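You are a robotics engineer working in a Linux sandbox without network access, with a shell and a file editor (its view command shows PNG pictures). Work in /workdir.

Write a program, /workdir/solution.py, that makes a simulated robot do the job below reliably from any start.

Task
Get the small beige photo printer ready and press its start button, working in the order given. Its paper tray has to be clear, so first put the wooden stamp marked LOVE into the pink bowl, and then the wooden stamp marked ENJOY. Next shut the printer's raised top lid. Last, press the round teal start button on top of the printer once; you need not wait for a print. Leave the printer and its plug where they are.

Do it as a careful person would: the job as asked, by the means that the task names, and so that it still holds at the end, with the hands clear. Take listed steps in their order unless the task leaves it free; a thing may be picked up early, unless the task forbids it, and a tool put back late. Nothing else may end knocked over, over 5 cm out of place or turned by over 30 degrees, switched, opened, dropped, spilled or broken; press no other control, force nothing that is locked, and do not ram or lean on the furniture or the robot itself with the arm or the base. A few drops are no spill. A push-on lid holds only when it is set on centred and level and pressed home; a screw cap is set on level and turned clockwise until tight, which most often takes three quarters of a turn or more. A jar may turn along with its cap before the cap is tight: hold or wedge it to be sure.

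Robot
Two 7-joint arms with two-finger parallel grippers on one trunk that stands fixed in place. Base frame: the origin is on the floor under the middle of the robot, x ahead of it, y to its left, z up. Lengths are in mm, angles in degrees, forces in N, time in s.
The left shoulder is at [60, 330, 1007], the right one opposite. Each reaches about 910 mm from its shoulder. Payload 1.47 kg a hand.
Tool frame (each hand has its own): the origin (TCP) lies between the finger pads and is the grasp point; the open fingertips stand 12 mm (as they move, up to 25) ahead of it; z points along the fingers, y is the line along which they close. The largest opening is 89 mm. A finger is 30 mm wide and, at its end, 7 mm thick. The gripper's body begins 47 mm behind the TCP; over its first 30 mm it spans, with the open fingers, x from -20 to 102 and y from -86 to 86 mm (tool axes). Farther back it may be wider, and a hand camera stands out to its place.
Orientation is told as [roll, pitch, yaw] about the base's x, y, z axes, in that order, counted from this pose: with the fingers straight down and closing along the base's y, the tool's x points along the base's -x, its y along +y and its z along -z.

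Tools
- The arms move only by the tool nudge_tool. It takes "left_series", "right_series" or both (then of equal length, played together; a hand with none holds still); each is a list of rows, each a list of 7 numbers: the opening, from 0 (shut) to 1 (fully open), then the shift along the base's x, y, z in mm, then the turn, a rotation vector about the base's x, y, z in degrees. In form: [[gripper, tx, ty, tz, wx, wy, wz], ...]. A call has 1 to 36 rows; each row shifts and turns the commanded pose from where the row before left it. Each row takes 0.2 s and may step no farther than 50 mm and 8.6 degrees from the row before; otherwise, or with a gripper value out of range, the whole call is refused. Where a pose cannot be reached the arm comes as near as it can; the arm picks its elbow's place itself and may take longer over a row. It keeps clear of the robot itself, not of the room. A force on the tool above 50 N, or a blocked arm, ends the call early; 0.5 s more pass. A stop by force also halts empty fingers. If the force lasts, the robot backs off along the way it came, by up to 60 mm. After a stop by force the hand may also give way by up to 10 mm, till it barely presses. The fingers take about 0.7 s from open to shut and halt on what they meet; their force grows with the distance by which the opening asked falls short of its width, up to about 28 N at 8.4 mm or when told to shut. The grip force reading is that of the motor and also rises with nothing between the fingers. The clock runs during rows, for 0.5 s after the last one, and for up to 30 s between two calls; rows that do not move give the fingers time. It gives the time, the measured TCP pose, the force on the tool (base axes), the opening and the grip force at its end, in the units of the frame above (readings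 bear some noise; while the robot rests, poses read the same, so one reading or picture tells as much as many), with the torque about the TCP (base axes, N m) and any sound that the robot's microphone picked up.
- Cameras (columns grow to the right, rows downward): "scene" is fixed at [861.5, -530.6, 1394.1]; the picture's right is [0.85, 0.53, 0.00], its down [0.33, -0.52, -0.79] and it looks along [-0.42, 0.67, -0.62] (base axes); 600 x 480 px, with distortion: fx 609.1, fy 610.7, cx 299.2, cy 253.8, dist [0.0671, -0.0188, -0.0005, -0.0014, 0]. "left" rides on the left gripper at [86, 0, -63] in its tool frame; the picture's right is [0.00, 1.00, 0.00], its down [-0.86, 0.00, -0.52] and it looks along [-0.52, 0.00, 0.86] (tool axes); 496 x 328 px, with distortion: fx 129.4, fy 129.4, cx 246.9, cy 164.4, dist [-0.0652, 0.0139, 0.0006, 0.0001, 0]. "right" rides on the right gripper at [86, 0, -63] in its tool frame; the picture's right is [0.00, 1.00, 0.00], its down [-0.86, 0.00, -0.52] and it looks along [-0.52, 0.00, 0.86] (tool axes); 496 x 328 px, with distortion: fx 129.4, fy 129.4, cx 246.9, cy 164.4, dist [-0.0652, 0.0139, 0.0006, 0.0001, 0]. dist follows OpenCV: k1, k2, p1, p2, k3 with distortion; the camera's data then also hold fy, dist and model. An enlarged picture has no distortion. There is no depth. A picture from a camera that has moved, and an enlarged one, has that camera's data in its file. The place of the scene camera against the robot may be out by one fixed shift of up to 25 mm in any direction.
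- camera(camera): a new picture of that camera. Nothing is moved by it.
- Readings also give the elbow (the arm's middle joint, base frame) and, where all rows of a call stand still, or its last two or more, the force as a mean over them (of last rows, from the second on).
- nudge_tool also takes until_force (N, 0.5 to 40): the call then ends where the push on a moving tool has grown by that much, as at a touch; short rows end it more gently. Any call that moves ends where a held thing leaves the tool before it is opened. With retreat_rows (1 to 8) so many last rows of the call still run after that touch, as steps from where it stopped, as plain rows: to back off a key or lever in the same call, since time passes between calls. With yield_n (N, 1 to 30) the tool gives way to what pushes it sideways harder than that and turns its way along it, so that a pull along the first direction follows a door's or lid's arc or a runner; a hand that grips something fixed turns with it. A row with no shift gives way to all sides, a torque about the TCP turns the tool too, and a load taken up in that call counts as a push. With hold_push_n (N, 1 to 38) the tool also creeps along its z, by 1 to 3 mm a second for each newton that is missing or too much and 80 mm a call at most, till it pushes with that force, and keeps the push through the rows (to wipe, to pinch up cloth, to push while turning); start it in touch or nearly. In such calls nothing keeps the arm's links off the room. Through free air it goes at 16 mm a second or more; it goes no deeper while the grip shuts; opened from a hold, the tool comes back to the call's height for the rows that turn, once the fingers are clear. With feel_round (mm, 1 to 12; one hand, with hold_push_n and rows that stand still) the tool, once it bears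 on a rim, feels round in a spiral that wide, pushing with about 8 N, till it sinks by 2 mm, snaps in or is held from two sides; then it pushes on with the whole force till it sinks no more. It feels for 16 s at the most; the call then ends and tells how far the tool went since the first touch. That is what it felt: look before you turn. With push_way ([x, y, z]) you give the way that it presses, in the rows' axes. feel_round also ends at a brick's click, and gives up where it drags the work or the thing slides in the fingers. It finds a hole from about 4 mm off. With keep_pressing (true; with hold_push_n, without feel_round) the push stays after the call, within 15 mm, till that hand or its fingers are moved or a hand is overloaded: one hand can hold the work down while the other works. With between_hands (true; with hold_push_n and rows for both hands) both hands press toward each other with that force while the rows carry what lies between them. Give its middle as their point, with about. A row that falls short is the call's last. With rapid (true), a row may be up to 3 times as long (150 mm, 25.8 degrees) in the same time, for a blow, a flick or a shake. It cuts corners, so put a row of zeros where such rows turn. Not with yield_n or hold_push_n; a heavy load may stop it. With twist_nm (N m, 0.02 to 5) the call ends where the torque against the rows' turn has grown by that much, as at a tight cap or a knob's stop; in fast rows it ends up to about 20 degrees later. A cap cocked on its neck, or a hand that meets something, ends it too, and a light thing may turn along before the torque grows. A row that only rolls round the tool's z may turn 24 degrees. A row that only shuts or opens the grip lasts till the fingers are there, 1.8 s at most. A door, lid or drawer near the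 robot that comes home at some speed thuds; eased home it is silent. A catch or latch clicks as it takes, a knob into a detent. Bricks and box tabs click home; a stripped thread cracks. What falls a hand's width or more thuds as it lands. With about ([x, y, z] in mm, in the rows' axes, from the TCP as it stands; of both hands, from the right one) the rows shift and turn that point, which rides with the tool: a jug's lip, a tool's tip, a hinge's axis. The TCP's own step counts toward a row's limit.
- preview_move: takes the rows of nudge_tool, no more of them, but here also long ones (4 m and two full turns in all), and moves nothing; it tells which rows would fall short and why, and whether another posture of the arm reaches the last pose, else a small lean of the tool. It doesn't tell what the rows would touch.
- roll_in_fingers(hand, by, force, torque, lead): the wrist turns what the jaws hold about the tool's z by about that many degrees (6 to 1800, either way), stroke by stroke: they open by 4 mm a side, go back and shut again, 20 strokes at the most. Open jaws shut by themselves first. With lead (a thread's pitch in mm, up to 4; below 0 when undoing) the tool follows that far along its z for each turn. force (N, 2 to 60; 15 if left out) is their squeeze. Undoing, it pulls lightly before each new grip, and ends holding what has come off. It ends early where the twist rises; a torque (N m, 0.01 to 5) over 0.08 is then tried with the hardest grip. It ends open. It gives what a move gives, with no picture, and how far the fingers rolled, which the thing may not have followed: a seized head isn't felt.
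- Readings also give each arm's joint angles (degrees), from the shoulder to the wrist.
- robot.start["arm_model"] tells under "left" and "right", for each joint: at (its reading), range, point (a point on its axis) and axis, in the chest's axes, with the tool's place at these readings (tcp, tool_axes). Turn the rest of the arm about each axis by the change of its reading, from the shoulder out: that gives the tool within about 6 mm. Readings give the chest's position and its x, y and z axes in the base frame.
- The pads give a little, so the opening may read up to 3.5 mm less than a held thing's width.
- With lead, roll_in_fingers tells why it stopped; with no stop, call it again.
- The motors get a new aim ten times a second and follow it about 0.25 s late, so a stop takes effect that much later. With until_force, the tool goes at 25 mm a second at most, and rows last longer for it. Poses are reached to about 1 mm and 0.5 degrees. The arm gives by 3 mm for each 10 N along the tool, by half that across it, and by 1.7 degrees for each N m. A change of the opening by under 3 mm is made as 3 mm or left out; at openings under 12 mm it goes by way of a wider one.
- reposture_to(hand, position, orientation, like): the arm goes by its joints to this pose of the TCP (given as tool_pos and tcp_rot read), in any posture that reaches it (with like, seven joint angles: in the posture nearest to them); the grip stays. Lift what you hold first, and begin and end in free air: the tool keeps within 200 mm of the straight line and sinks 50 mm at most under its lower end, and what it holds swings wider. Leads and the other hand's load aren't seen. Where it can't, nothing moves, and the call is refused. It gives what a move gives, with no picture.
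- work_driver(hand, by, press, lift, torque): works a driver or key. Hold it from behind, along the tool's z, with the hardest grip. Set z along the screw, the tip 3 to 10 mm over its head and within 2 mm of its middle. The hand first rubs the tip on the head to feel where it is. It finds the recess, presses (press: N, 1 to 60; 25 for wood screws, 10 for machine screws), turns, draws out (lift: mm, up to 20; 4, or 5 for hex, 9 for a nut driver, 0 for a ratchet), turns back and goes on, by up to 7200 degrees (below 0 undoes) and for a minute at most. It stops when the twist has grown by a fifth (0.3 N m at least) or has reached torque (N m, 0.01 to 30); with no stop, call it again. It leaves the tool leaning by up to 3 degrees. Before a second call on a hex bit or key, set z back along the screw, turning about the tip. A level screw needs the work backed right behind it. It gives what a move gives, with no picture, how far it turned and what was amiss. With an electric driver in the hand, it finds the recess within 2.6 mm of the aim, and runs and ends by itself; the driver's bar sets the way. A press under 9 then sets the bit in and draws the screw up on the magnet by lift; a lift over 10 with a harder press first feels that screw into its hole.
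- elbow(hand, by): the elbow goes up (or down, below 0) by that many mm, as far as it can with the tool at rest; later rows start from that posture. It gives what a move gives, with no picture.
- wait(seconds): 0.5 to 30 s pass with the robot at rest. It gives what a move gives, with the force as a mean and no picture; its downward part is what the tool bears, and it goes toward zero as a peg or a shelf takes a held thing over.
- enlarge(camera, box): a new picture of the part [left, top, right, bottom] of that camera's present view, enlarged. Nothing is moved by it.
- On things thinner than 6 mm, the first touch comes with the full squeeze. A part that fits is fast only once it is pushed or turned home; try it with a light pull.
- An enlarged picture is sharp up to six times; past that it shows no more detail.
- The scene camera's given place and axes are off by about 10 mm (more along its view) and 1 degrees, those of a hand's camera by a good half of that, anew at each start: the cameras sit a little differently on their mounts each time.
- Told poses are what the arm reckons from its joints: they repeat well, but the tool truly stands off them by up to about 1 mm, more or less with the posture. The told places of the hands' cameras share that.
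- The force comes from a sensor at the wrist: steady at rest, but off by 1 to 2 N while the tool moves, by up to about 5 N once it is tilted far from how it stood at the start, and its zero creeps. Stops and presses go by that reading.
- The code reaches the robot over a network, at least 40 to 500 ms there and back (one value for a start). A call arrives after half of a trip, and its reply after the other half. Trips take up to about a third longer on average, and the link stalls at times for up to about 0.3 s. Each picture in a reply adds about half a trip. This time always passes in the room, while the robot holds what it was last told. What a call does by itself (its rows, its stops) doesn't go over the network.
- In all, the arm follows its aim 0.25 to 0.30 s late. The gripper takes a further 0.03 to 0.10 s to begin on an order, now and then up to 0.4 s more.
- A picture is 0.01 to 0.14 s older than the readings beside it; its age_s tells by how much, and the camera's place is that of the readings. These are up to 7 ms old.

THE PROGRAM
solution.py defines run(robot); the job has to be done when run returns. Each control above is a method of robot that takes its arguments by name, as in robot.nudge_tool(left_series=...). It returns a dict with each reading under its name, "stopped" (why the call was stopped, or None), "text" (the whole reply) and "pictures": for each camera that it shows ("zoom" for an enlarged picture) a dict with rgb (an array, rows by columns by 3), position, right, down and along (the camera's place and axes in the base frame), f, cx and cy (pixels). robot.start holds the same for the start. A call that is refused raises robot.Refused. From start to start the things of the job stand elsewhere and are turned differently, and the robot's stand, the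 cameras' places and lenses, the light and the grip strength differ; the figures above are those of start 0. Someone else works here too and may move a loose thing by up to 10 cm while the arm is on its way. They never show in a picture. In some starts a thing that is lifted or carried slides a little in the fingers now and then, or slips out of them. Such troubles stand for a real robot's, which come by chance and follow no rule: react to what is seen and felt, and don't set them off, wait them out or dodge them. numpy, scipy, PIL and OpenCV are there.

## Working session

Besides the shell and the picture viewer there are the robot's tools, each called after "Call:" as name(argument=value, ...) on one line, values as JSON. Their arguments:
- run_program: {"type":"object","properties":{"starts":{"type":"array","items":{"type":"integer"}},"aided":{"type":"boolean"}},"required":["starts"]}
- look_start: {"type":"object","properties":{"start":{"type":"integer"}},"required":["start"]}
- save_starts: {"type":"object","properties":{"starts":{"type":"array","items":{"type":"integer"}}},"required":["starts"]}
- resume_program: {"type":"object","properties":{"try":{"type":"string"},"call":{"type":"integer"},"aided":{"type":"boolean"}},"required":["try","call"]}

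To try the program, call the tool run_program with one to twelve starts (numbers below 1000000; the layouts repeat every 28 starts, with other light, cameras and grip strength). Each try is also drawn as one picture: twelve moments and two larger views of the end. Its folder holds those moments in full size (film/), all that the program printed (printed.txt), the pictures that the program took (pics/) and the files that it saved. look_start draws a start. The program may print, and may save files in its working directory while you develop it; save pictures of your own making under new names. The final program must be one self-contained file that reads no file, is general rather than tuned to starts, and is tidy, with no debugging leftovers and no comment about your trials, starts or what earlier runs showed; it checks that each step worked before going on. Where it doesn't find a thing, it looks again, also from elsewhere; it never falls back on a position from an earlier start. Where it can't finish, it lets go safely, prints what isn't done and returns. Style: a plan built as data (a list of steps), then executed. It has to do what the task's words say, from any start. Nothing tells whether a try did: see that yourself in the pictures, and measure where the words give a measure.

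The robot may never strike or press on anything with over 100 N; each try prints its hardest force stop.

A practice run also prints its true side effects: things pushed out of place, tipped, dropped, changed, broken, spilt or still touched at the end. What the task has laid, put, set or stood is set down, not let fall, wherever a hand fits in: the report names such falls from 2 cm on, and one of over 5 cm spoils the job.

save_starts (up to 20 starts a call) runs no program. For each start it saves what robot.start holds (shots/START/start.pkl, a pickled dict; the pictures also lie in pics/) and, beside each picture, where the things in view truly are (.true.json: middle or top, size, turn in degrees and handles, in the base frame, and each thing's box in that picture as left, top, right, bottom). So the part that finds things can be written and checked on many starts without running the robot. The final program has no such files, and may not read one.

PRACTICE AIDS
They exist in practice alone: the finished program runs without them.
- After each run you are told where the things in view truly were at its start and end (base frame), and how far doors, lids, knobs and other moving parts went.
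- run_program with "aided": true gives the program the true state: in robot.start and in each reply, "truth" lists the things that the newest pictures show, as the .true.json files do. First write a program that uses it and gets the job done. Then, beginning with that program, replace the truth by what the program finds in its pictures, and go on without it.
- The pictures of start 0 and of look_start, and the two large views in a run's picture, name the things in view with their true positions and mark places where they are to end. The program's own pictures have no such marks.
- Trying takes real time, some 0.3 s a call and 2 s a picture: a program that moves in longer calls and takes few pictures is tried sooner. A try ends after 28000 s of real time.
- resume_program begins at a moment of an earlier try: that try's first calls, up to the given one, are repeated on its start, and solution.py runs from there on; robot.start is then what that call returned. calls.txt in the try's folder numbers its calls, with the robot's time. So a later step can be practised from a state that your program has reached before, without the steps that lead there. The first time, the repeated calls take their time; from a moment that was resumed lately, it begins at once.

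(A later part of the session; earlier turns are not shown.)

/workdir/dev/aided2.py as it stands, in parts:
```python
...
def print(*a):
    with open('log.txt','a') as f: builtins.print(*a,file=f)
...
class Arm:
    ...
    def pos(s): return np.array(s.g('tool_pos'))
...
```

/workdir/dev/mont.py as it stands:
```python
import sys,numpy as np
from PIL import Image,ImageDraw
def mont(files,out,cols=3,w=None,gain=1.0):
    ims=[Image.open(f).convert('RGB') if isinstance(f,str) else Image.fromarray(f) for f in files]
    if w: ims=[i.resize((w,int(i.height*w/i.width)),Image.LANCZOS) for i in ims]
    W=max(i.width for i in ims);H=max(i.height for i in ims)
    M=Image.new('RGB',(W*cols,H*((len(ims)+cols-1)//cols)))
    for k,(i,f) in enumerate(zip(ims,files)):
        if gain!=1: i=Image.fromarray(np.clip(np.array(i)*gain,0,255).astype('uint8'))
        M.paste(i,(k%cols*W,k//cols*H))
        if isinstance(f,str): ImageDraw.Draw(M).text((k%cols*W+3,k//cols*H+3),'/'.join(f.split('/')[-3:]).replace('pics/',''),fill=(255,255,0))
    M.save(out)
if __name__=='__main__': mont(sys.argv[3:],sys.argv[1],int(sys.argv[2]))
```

View /tmp/m.png

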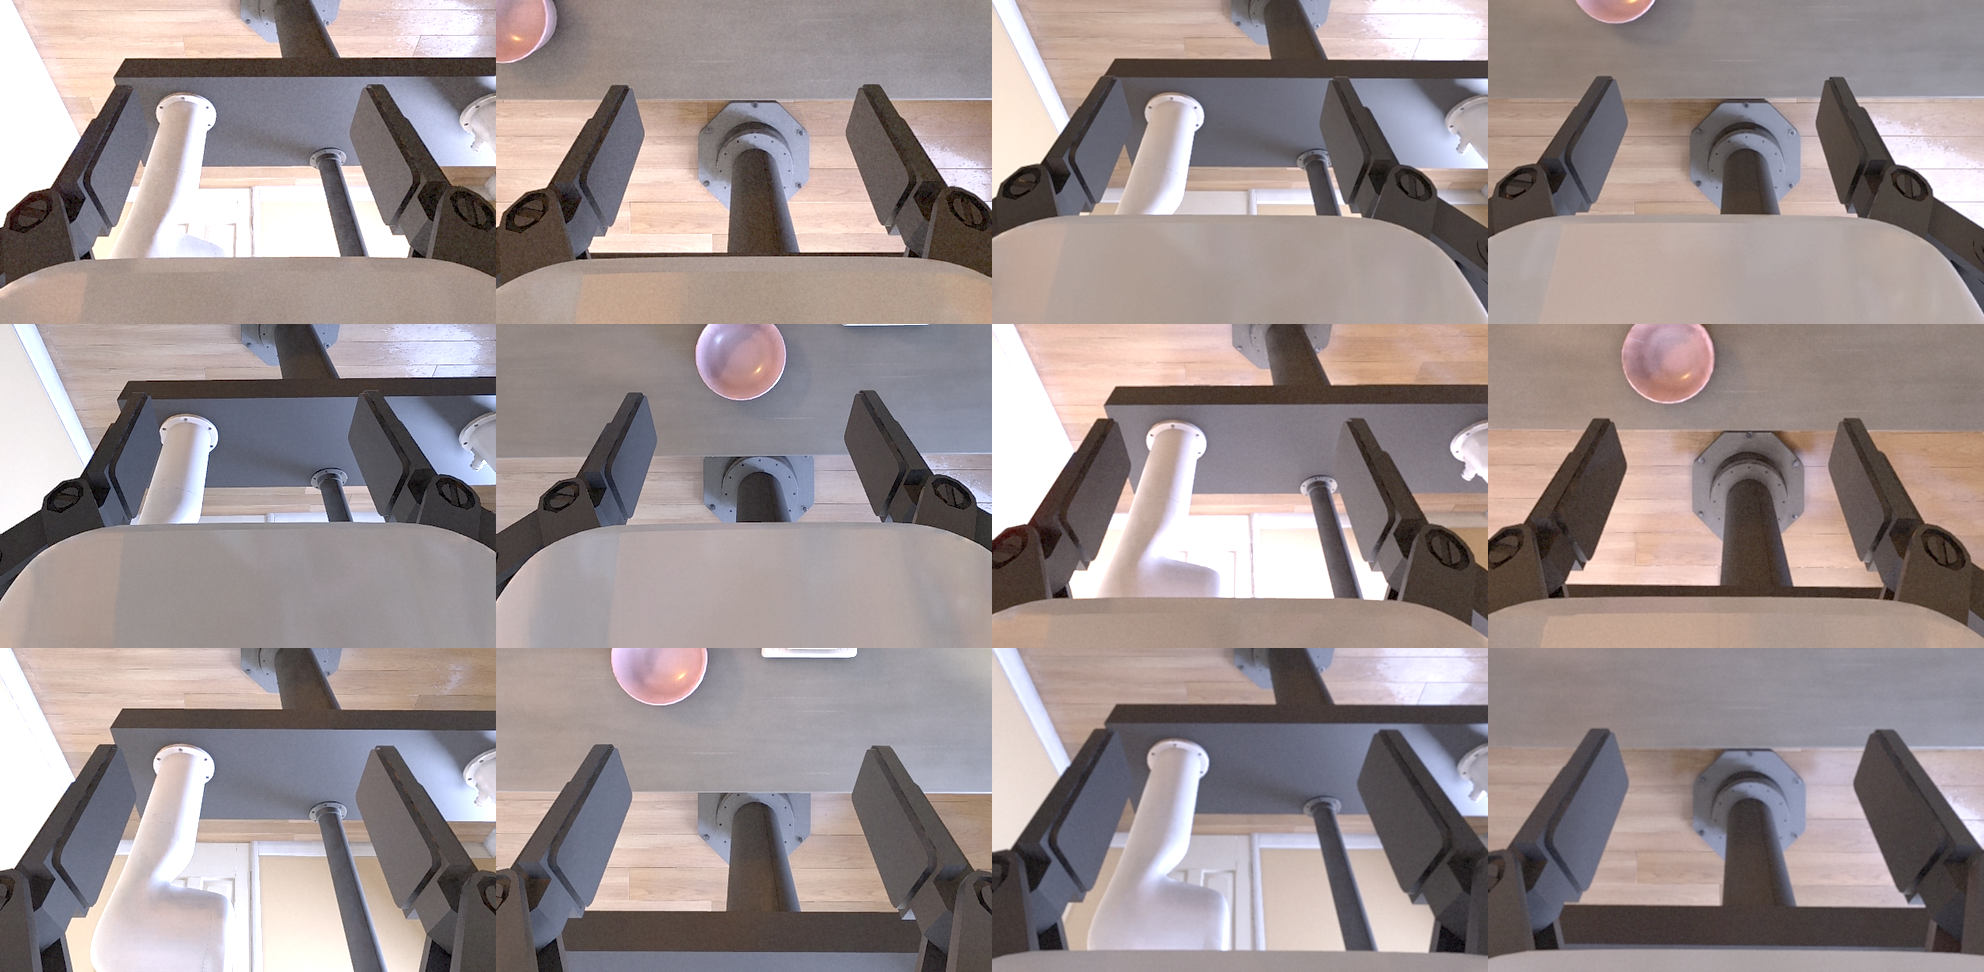

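```bash
cd /workdir; cat > dev/geo.py <<'E'
import numpy as np,cv2,pickle,glob,sys
from scipy.spatial.transform import Rotation as Rot
from scipy.optimize import least_squares
sys.path.insert(0,'/workdir/dev')
from mont import mont
def load(run): return pickle.load(open(f'/workdir/runs/{run}/data.pkl','rb'))
RUNS=[f'005_start{s}' for s in range(1,7)]+[f'006_start{s}' for s in range(7,19)]
class V:
    def __init__(s,p,e=None):
        s.rgb=p['rgb']; s.pos=np.array(p['position'],float); A=np.array([p['right'],p['down'],p['along']],float)
        u,_,vt=np.linalg.svd(A); s.A=u@vt; s.f=p['f']; s.c=np.array([p['cx'],p['cy']])
        if e is not None:
            s.pos=s.pos+e[:3]@s.A; s.A=Rot.from_rotvec(e[3:6],degrees=True).as_matrix().T@s.A
    def proj(s,P):
        q=(np.asarray(P)-s.pos)@s.A.T; return q[...,:2]/q[...,2:]*s.f+s.c
    def ray(s,px):
        px=np.asarray(px,float); return np.concatenate([(px-s.c)/s.f,np.ones(px.shape[:-1]+(1,))],-1)@s.A
    def plane(s,px,z):
        r=s.ray(px); return s.pos+r*((z-s.pos[2])/r[...,2])[...,None]
    def H(s,o,ex,ey):
        K=np.array([[s.f,0,s.c[0]],[0,s.f,s.c[1]],[0,0,1]]); return K@s.A@np.column_stack([ex,ey,np.asarray(o)-s.pos])
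    def ortho(s,c,w,h,k,img=None,ex=(0,-1,0),ey=(-1,0,0)):
        ex=np.array(ex)/k; ey=np.array(ey)/k; o=np.array(c)-ex*(w*k-1)/2-ey*(h*k-1)/2
        return cv2.warpPerspective(s.rgb if img is None else img,s.H(o,ex,ey),(int(w*k),int(h*k)),flags=cv2.INTER_LINEAR|cv2.WARP_INVERSE_MAP)
def gam(im): return np.clip((im/255.)**0.7*330,0,255).astype('uint8')
E
python3 - <<'E'
import sys; sys.path.insert(0,'dev')
from geo import *
ims=[]
for r in RUNS:
    D=load(r); d=[x for x in D if x['tag']=='hover'][0]
    ims.append(gam(V(d['pic']).ortho(np.array(d['truth']['love stamp']['centre'])+[27,0,14],100,130,2.5)))
mont(ims,'/tmp/m.png',6)
E
```

```text
(no output)
```

View /tmp/m.png

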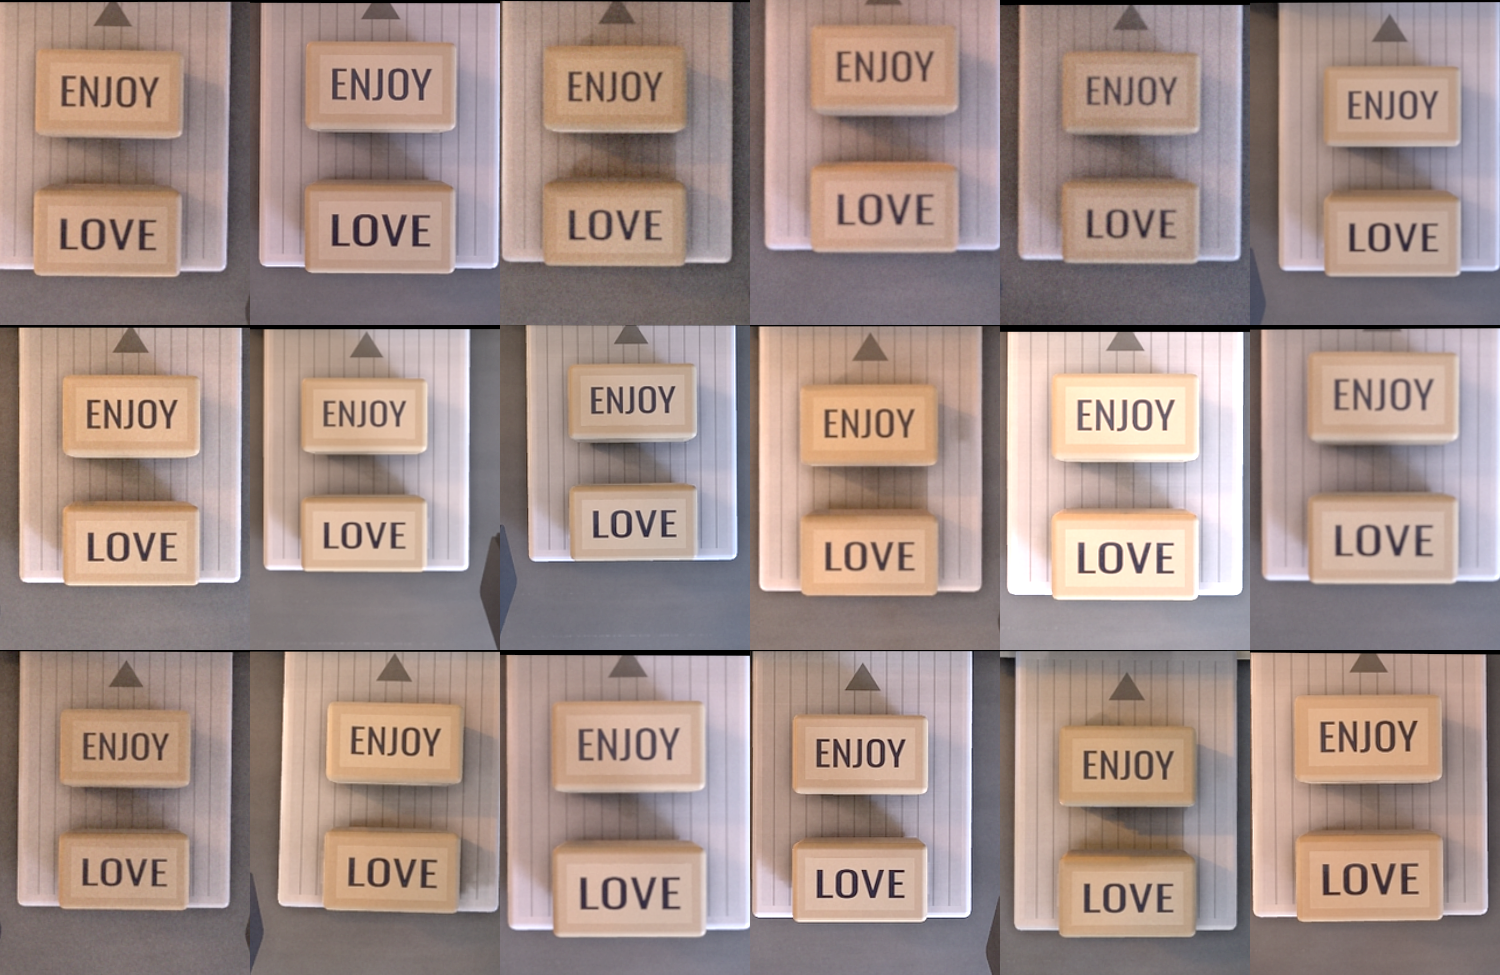

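```bash
cd /workdir; cat > dev/ba.py <<'E'
from geo import *
import time
def gray(rgb): return rgb[...,:2].astype('f4').mean(-1)
K=4
D=load('006_start16'); d=[x for x in D if x['tag']=='hover'][0]; v=V(d['pic'])
ref={}
c0=np.array(d['truth']['love stamp']['centre'])+[27,0,14]
for n,px in(('love stamp',(860-750,884-650)),('enjoy stamp',(860-750,754-650))):
    c=c0+[-(px[1]-162)/2.5,-(px[0]-124.5)/2.5,0]
    ref[n]=cv2.GaussianBlur(v.ortho(c,44,22,K,gray(v.rgb)),(0,0),1)
CORN=np.array([[8,8],[167,8],[167,79],[8,79.]])
def align(v,n,c):
    W,Hh=110,90
    o=v.ortho(c,W,Hh,K,gray(v.rgb)); best=(-1,)
    for s in np.arange(.8,1.25,.04):
        t=cv2.resize(ref[n],None,fx=s,fy=s); m=cv2.matchTemplate(o,t,cv2.TM_CCOEFF_NORMED); _,mx,_,l=cv2.minMaxLoc(m)
        if mx>best[0]: best=(mx,s,l)
    M=np.array([[best[1],0,best[2][0]],[0,best[1],best[2][1]]],'f4')
    cc,M=cv2.findTransformECC(ref[n],o,M,cv2.MOTION_AFFINE,(3,60,1e-5),None,3)
    p=CORN@M[:,:2].T+M[:,2]
    P=np.array(c)+np.c_[-(p[:,1]-(Hh*K-1)/2)/K,-(p[:,0]-(W*K-1)/2)/K,0*p[:,0]]
    return cc,v.proj(P)
obs=[]
for ri,r in enumerate(RUNS):
    D=load(r); seen={}
    for d in D:
        k=seen[d['tag']]=seen.get(d['tag'],-1)+1
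        if d['tag'] in('look','hover','held'):
            for n in ['love stamp','enjoy stamp'][k:]:
                t=d['truth'][n]
                if t['yaw']!=-90: continue
                if d['tag']=='held' and n==['love stamp','enjoy stamp'][k]: continue
                c=np.array(t['centre'])+[0,0,14]
                try: cc,px=align(V(d['pic']),n,c)
                except Exception as e: continue
                if cc>.85: obs.append((ri,d['pic'],n,c,px))
print(len(obs))
def res(x,only=None):
    out=[]
    for ri,p,n,c,px in obs:
        g=x[:8].reshape(2,4)[int(n[0]=='e')]
        q=(CORN-[87.5,43.5])/K*g[:2]
        P=c+np.c_[-q[:,1]+g[2],-q[:,0]+g[3],0*q[:,0]]
        out.append((V(p,x[8+6*ri:14+6*ri]).proj(P)-px).ravel())
    E=x[8:].reshape(-1,6)
    return np.r_[np.concatenate(out),(E/[6,6,6,.5,.5,.5]).ravel()*.3,(x[2]+x[6])*3,(x[3]+x[7])*3]
x=np.r_[1,1,0,0,1,1,0,0,np.zeros(6*len(RUNS))]
r=least_squares(res,x,max_nfev=8)
np.set_printoptions(precision=2,suppress=True,linewidth=150)
print(r.x[:8],np.sqrt(np.mean(r.fun**2))); E=r.x[8:].reshape(-1,6); print(E,E.mean(0),E.std(0))
pickle.dump(dict(zip(RUNS,E)),open('/workdir/dev/cal.pkl','wb'))
acc={}
for ri,p,n,c,px in obs:
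    if p['position'][2]<960:
        g=r.x[:8].reshape(2,4)[int(n[0]=='e')]; q=(CORN-[87.5,43.5])/K*g[:2]+[-g[3],-g[2]]
        Hh=cv2.getPerspectiveTransform((q*10+[349.5,224.5]).astype('f4'),px.astype('f4'))
        acc.setdefault(n,[]).append(cv2.warpPerspective(p['rgb'],Hh,(700,450),flags=cv2.INTER_CUBIC|cv2.WARP_INVERSE_MAP).astype('f4'))
M={n:np.mean(a,0) for n,a in acc.items()}; pickle.dump(M,open('/workdir/dev/mean.pkl','wb'))
ims=[]
for m in M.values():
    im=gam(m); 
    for i in range(0,700,50): im[:,i:i+1]=(0,255,0) if i!=350 else (255,0,0)
    for i in range(25,450,50): im[i:i+1]=(0,255,0) if i!=225 else (255,0,0)
    ims.append(im)
mont(ims,'/tmp/m.png',2)
E
cd dev; time python3 ba.py
```

```text
111
[ 1.05  1.05  0.13 -0.09  1.05  1.04 -0.13  0.09] 0.3177860359932169
[[  4.26  -1.52   4.96  -0.15   0.86  -0.8 ]
 [ -2.28   0.97   8.32  -0.1   -0.    -0.24]
 [  5.5    1.     1.48  -0.26  -0.68   0.03]
 [ -3.66   8.52   5.77  -0.04  -0.07   0.03]
 [ -2.97   0.48  -4.58  -0.24   0.12  -0.25]
 [ -7.59  -5.62  -5.47  -0.36   0.08   0.17]
 [ -3.94  -0.1   -4.9   -0.76   0.41   0.06]
 [  4.54   3.63 -17.19  -0.25   0.14  -0.03]
 [ -4.36   7.88 -14.8   -0.72   0.17   0.67]
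 [  2.78  -2.4   -5.39  -0.05  -0.14   0.02]
 [ -0.56  -1.41   5.25  -0.38   0.19  -0.11]
 [ -3.1    4.17   7.97  -1.09  -0.09   0.03]
 [  0.14  -0.08 -13.69  -0.03  -0.01  -0.38]
 [ -7.31   1.76  -6.32   0.14  -0.26  -1.35]
 [ -0.31  -3.54  10.41  -0.22  -0.51   0.31]
 [  3.99  -5.    -7.39  -0.52   0.84  -0.05]
 [ -3.64  -7.86  -5.25   0.39   0.92  -0.12]
 [  0.65   0.54   4.71  -0.21   0.67   0.61]] [-0.99  0.08 -2.01 -0.27  0.15 -0.08] [3.88 4.16 8.19 0.33 0.44 0.45]
real	0m9.476s
user	0m9.963s
sys	0m0.428s
```

View /tmp/m.png

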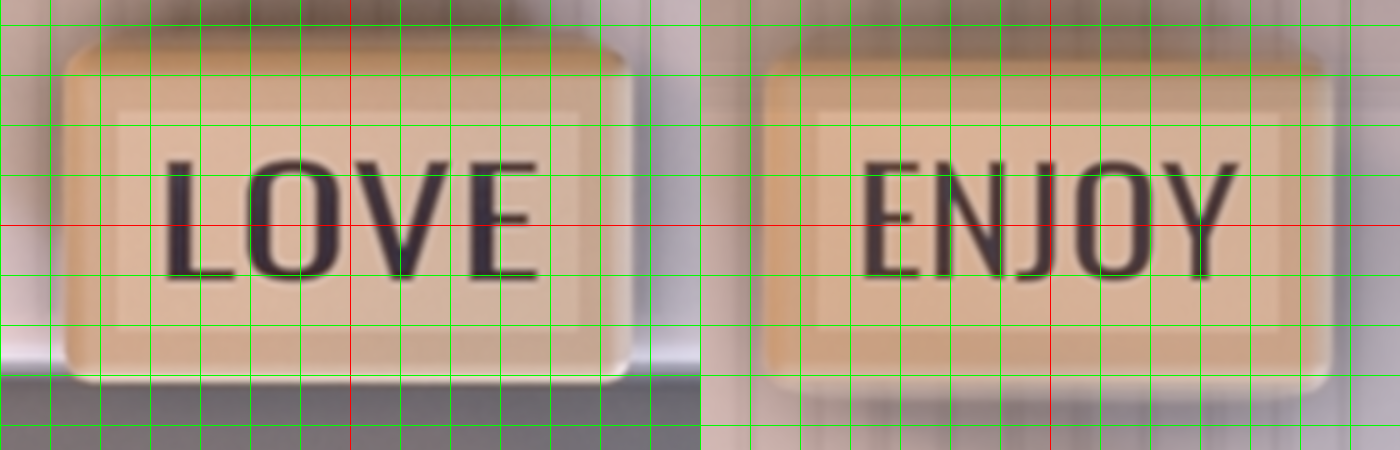

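```bash
cd /workdir
cd dev; python3 - <<'E'
from geo import *
C=pickle.load(open('cal.pkl','rb'))
def planeavg(o,ex,ey,w,h,k=8,sg=1):
    acc=[]
    for r in RUNS[6:]:
        d=[x for x in load(r) if x['tag']=='cal1'][0]; v=V(d['pic'],C[r]); R=d['rot']
        for sg in(1,-1):
            S=np.array([1,sg,1])
            im=v.ortho(d['pos']+R@(np.array(o)*S),w,h,k,ex=R@(np.array(ex)*S),ey=R@(np.array(ey)*S)).astype('f4'); acc.append(im/v.rgb.mean()*70)
    im=gam(np.mean(acc,0).clip(0,255))
    im[::5*k]=(0,255,0); im[:,::5*k]=(0,255,0); im[h*k//2]=(255,0,0); im[:,w*k//2]=(255,0,0)
    return im
mont([planeavg([0,44.35,-10],[1,0,0],[0,0,-1],80,80),planeavg([15,50,-10],[0,1,0],[0,0,-1],80,80)],'/tmp/m.png',2)
E
```

```text
(no output)
```

View /tmp/m.png

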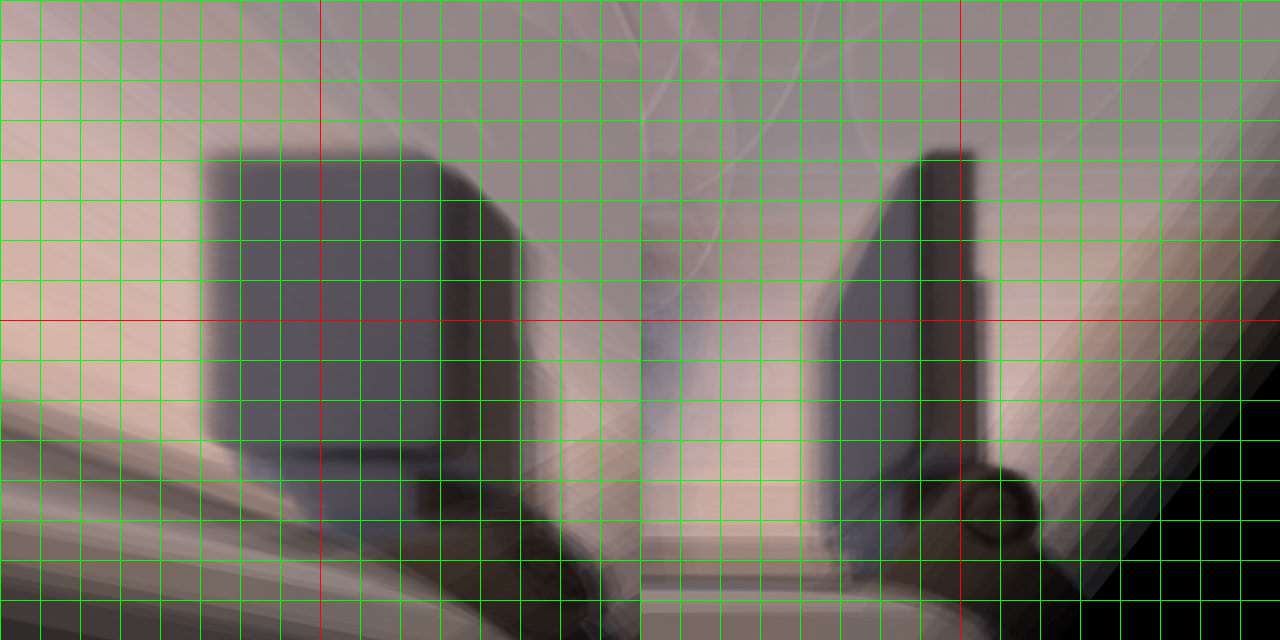

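```bash
cd /workdir
cd dev; python3 - <<'E'
from geo import *
np.set_printoptions(precision=2,suppress=True,linewidth=150)
C=pickle.load(open('cal.pkl','rb'))
for r in RUNS:
    D=load(r); seen={}; H={0:[],1:[]}
    for d in D:
        k=seen[d['tag']]=seen.get(d['tag'],-1)+1
        if d['tag'] in('held','bowl','over','touch'):
            t=d['truth'][['love stamp','enjoy stamp'][k]]; H[k].append(d['rot'].T@(t['centre']-d['pos']))
    D={x['tag']:x for x in reversed(D)}; d=D['surveyz']; v=V(d['pic'],C[r]); L=np.array(d['truth']['love stamp']['centre'])*[1,1,0]
    lg=lambda c:np.log(np.array(c)+4.)
    def col(p,w=6,v=v): return lg(np.median(v.ortho(p,w,w,2).reshape(-1,3),0))
    tb=lg(np.median(v.rgb.reshape(-1,3),0))
    def ab(c): c=c-tb; return np.array([c[0]-c[1],c[2]-c[1],c[1]])
    b=np.array(d['truth']['pink bead bowl']['centre'])
    print(r[4:],'slide',[round(float(np.ptp(H[k],axis=0).max())) for k in(0,1)],'tb',np.exp(tb).round()-4,'bowl',ab(col(b,60)),'st',ab(col(L+[0,25,813],4)),'tray',ab(col(L+[40,-44,785])),'prn',ab(col(L+[136,0,829])),'key',ab(col(L+[136,-62,834])))
d=[x for x in load('005_start1') if x['tag']=='printer3'][0]
ims=[]
for tag,z in(('look',785),('look',829)):
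    acc=[]
    for r in RUNS:
        d=[x for x in load(r) if x['tag']==tag][1]; L=np.array(load(r)[0]['truth']['love stamp']['centre'])*[1,1,0]
        acc.append(V(d['pic'],C[r]).ortho(L+[80,0,z],220,240,3.5))
    im=gam(np.mean(acc,0)); im[::35]=(0,255,0); im[:,::35]=(0,255,0); im[420]=(255,0,0); im[:,385]=(255,0,0); ims.append(im)
mont(ims,'/tmp/m.png',2)
E
```

```text
start1 slide [1, 5] tb [76. 63. 62.] bowl [0.22 0.06 0.21] st [ 0.16 -0.26  0.41] tray [-0.04  0.07  0.1 ] prn [ 0.11 -0.26  0.44] key [-0.56 -0.03  0.13]
start2 slide [2, 1] tb [69. 58. 60.] bowl [0.22 0.09 0.15] st [ 0.1  -0.2   0.54] tray [-0.1   0.11  0.48] prn [ 0.07 -0.17  0.56] key [-0.62  0.08  0.24]
start3 slide [2, 1] tb [64. 53. 49.] bowl [0.25 0.09 0.15] st [ 0.11 -0.2   0.52] tray [-0.08  0.1   0.35] prn [ 0.08 -0.16  0.54] key [-0.56  0.07  0.19]
start4 slide [1, 2] tb [81. 68. 70.] bowl [0.22 0.06 0.15] st [ 0.14 -0.23  0.45] tray [-0.08  0.12  0.2 ] prn [ 0.1  -0.18  0.44] key [-0.51  0.03  0.13]
start5 slide [4, 1] tb [52. 43. 42.] bowl [0.19 0.17 0.06] st [ 0.09 -0.16  0.59] tray [-0.13  0.15  0.44] prn [ 0.05 -0.12  0.57] key [-0.65  0.1   0.31]
start6 slide [1, 1] tb [58. 50. 52.] bowl [0.3  0.01 0.22] st [ 0.12 -0.22  0.51] tray [-0.11  0.12  0.43] prn [ 0.06 -0.19  0.55] key [-0.65  0.06  0.22]
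start7 slide [1, 1] tb [70. 59. 56.] bowl [0.24 0.06 0.08] st [ 0.13 -0.23  0.52] tray [-0.05  0.09  0.38] prn [ 0.13 -0.24  0.45] key [-0.57 -0.02  0.16]
start8 slide [2, 3] tb [69. 61. 60.] bowl [0.29 0.03 0.07] st [ 0.14 -0.24  0.54] tray [-0.06  0.1   0.49] prn [ 0.1  -0.18  0.55] key [-0.56  0.05  0.28]
start9 slide [1, 1] tb [70. 64. 63.] bowl [0.27 0.11 0.06] st [ 0.12 -0.15  0.52] tray [-0.1   0.17  0.42] prn [ 0.07 -0.11  0.53] key [-0.64  0.12  0.22]
start10 slide [1, 1] tb [75. 59. 52.] bowl [0.14 0.16 0.13] st [ 0.12 -0.23  0.47] tray [-0.09  0.14  0.3 ] prn [ 0.07 -0.15  0.57] key [-0.58  0.09  0.25]
start11 slide [1, 2] tb [91. 79. 81.] bowl [0.2  0.08 0.1 ] st [ 0.09 -0.24  0.53] tray [-0.1   0.07  0.44] prn [ 0.05 -0.2   0.56] key [-0.66  0.03  0.26]
start12 slide [1, 1] tb [66. 59. 61.] bowl [0.26 0.09 0.09] st [ 0.14 -0.22  0.55] tray [-0.09  0.1   0.55] prn [ 0.09 -0.15  0.59] key [-0.56  0.06  0.3 ]
start13 slide [1, 3] tb [67. 55. 52.] bowl [0.22 0.07 0.17] st [ 0.09 -0.21  0.49] tray [-0.06  0.1   0.35] prn [ 0.08 -0.18  0.53] key [-0.57  0.02  0.16]
start14 slide [1, 4] tb [66. 56. 52.] bowl [0.22 0.14 0.11] st [ 0.15 -0.27  0.46] tray [-0.05  0.04  0.05] prn [ 0.13 -0.23  0.44] key [-0.57  0.    0.13]
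start15 slide [3, 3] tb [64. 55. 57.] bowl [0.27 0.02 0.16] st [ 0.1  -0.18  0.58] tray [-0.12  0.11  0.54] prn [ 0.06 -0.17  0.58] key [-0.6   0.06  0.33]
start16 slide [1, 4] tb [71. 61. 61.] bowl [ 0.25  0.11 -0.11] st [ 0.13 -0.21  0.49] tray [-0.1   0.12  0.44] prn [ 0.1  -0.15  0.48] key [-0.65  0.04  0.16]
start17 slide [1, 1] tb [70. 59. 55.] bowl [0.26 0.05 0.17] st [ 0.07 -0.18  0.52] tray [-0.14  0.14  0.25] prn [ 0.05 -0.15  0.53] key [-0.59  0.07  0.25]
start18 slide [1, 5] tb [75. 60. 54.] bowl [0.15 0.18 0.08] st [ 0.13 -0.22  0.45] tray [-0.06  0.1   0.2 ] prn [ 0.09 -0.19  0.48] key [-0.62  0.04  0.16]
```

View /tmp/m.png

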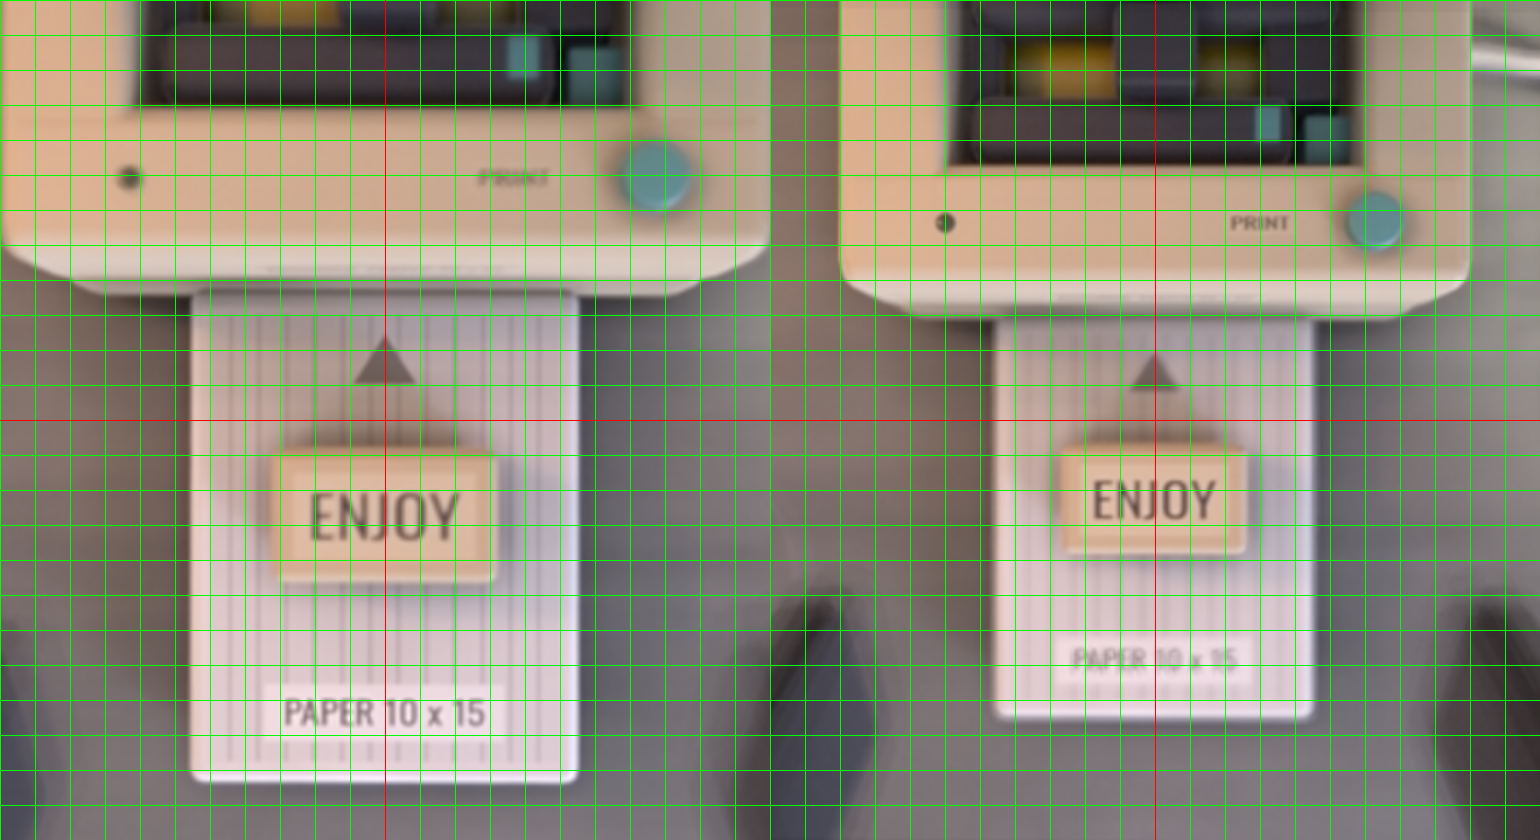

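```bash
cd /workdir
cd dev; python3 - <<'E'
from geo import *
np.set_printoptions(precision=1,suppress=True,linewidth=170)
for r in ['005_start1','005_start5','006_start14','006_start15','006_start16','006_start18']:
    D=load(r); seen={}; H={0:[],1:[]}
    for d in D:
        k=seen[d['tag']]=seen.get(d['tag'],-1)+1
        if d['tag'] in('held','bowl','over','touch'):
            t=d['truth'][['love stamp','enjoy stamp'][k]]; H[k].append((d['rot'].T@(t['centre']-d['pos'])).round(1).tolist()+[t['tilt']])
    print(r,H[0],'\n     ',H[1])
E
```

```text
005_start1 [[-7.0, 0.9, 22.2, 0], [-5.8, 1.3, 22.2, 0], [-6.3, 0.6, 22.6, 35], [-5.7, 0.6, 23.1, 35]] 
      [[1.5, 0.5, 24.3, 0], [0.0, 0.6, 28.4, 2], [0.3, 0.5, 29.2, 37], [0.4, 0.2, 28.3, 37]]
005_start5 [[-5.4, 0.1, 20.2, 0], [-6.2, -0.3, 24.3, 3], [-7.1, -0.1, 23.7, 32], [-7.1, 0.1, 24.4, 32]] 
      [[1.0, 0.6, 23.6, 0], [1.4, 0.0, 23.9, 0], [1.5, 0.5, 24.2, 45], [1.5, 0.6, 24.4, 45]]
006_start14 [[-6.3, -0.3, 21.7, 0], [-6.6, -0.1, 21.4, 1], [-6.2, 0.4, 21.8, 40], [-6.4, 0.4, 21.0, 40]] 
      [[1.4, 0.5, 24.5, 0], [0.2, 0.2, 26.7, 2], [-0.4, 0.1, 27.9, 43], [-0.7, -0.4, 28.1, 43]]
006_start15 [[-7.2, -0.3, 21.6, 0], [-7.7, 0.6, 24.9, 2], [-7.7, 0.1, 24.4, 38], [-7.7, 0.2, 24.9, 36]] 
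      [[2.0, -0.4, 24.7, 0], [1.3, -0.0, 24.9, 0], [1.0, -0.3, 27.4, 39], [0.5, -0.3, 26.7, 39]]
006_start16 [[-6.6, 0.9, 21.8, 0], [-6.4, 0.6, 22.1, 0], [-7.0, 1.0, 22.1, 40], [-6.4, 0.4, 21.5, 40]] 
      [[1.5, 0.8, 23.7, 0], [-0.1, -0.1, 28.2, 4], [0.0, 0.4, 28.2, 42], [-0.7, 0.8, 27.2, 42]]
006_start18 [[-6.3, -0.5, 22.4, 0], [-6.5, 0.8, 21.8, 0], [-6.4, 0.3, 22.6, 40], [-6.9, 0.4, 22.5, 40]] 
      [[2.1, 0.2, 23.5, 0], [-0.4, -0.3, 28.1, 4], [0.5, 0.5, 27.7, 42], [0.3, 0.3, 27.7, 42]]
```

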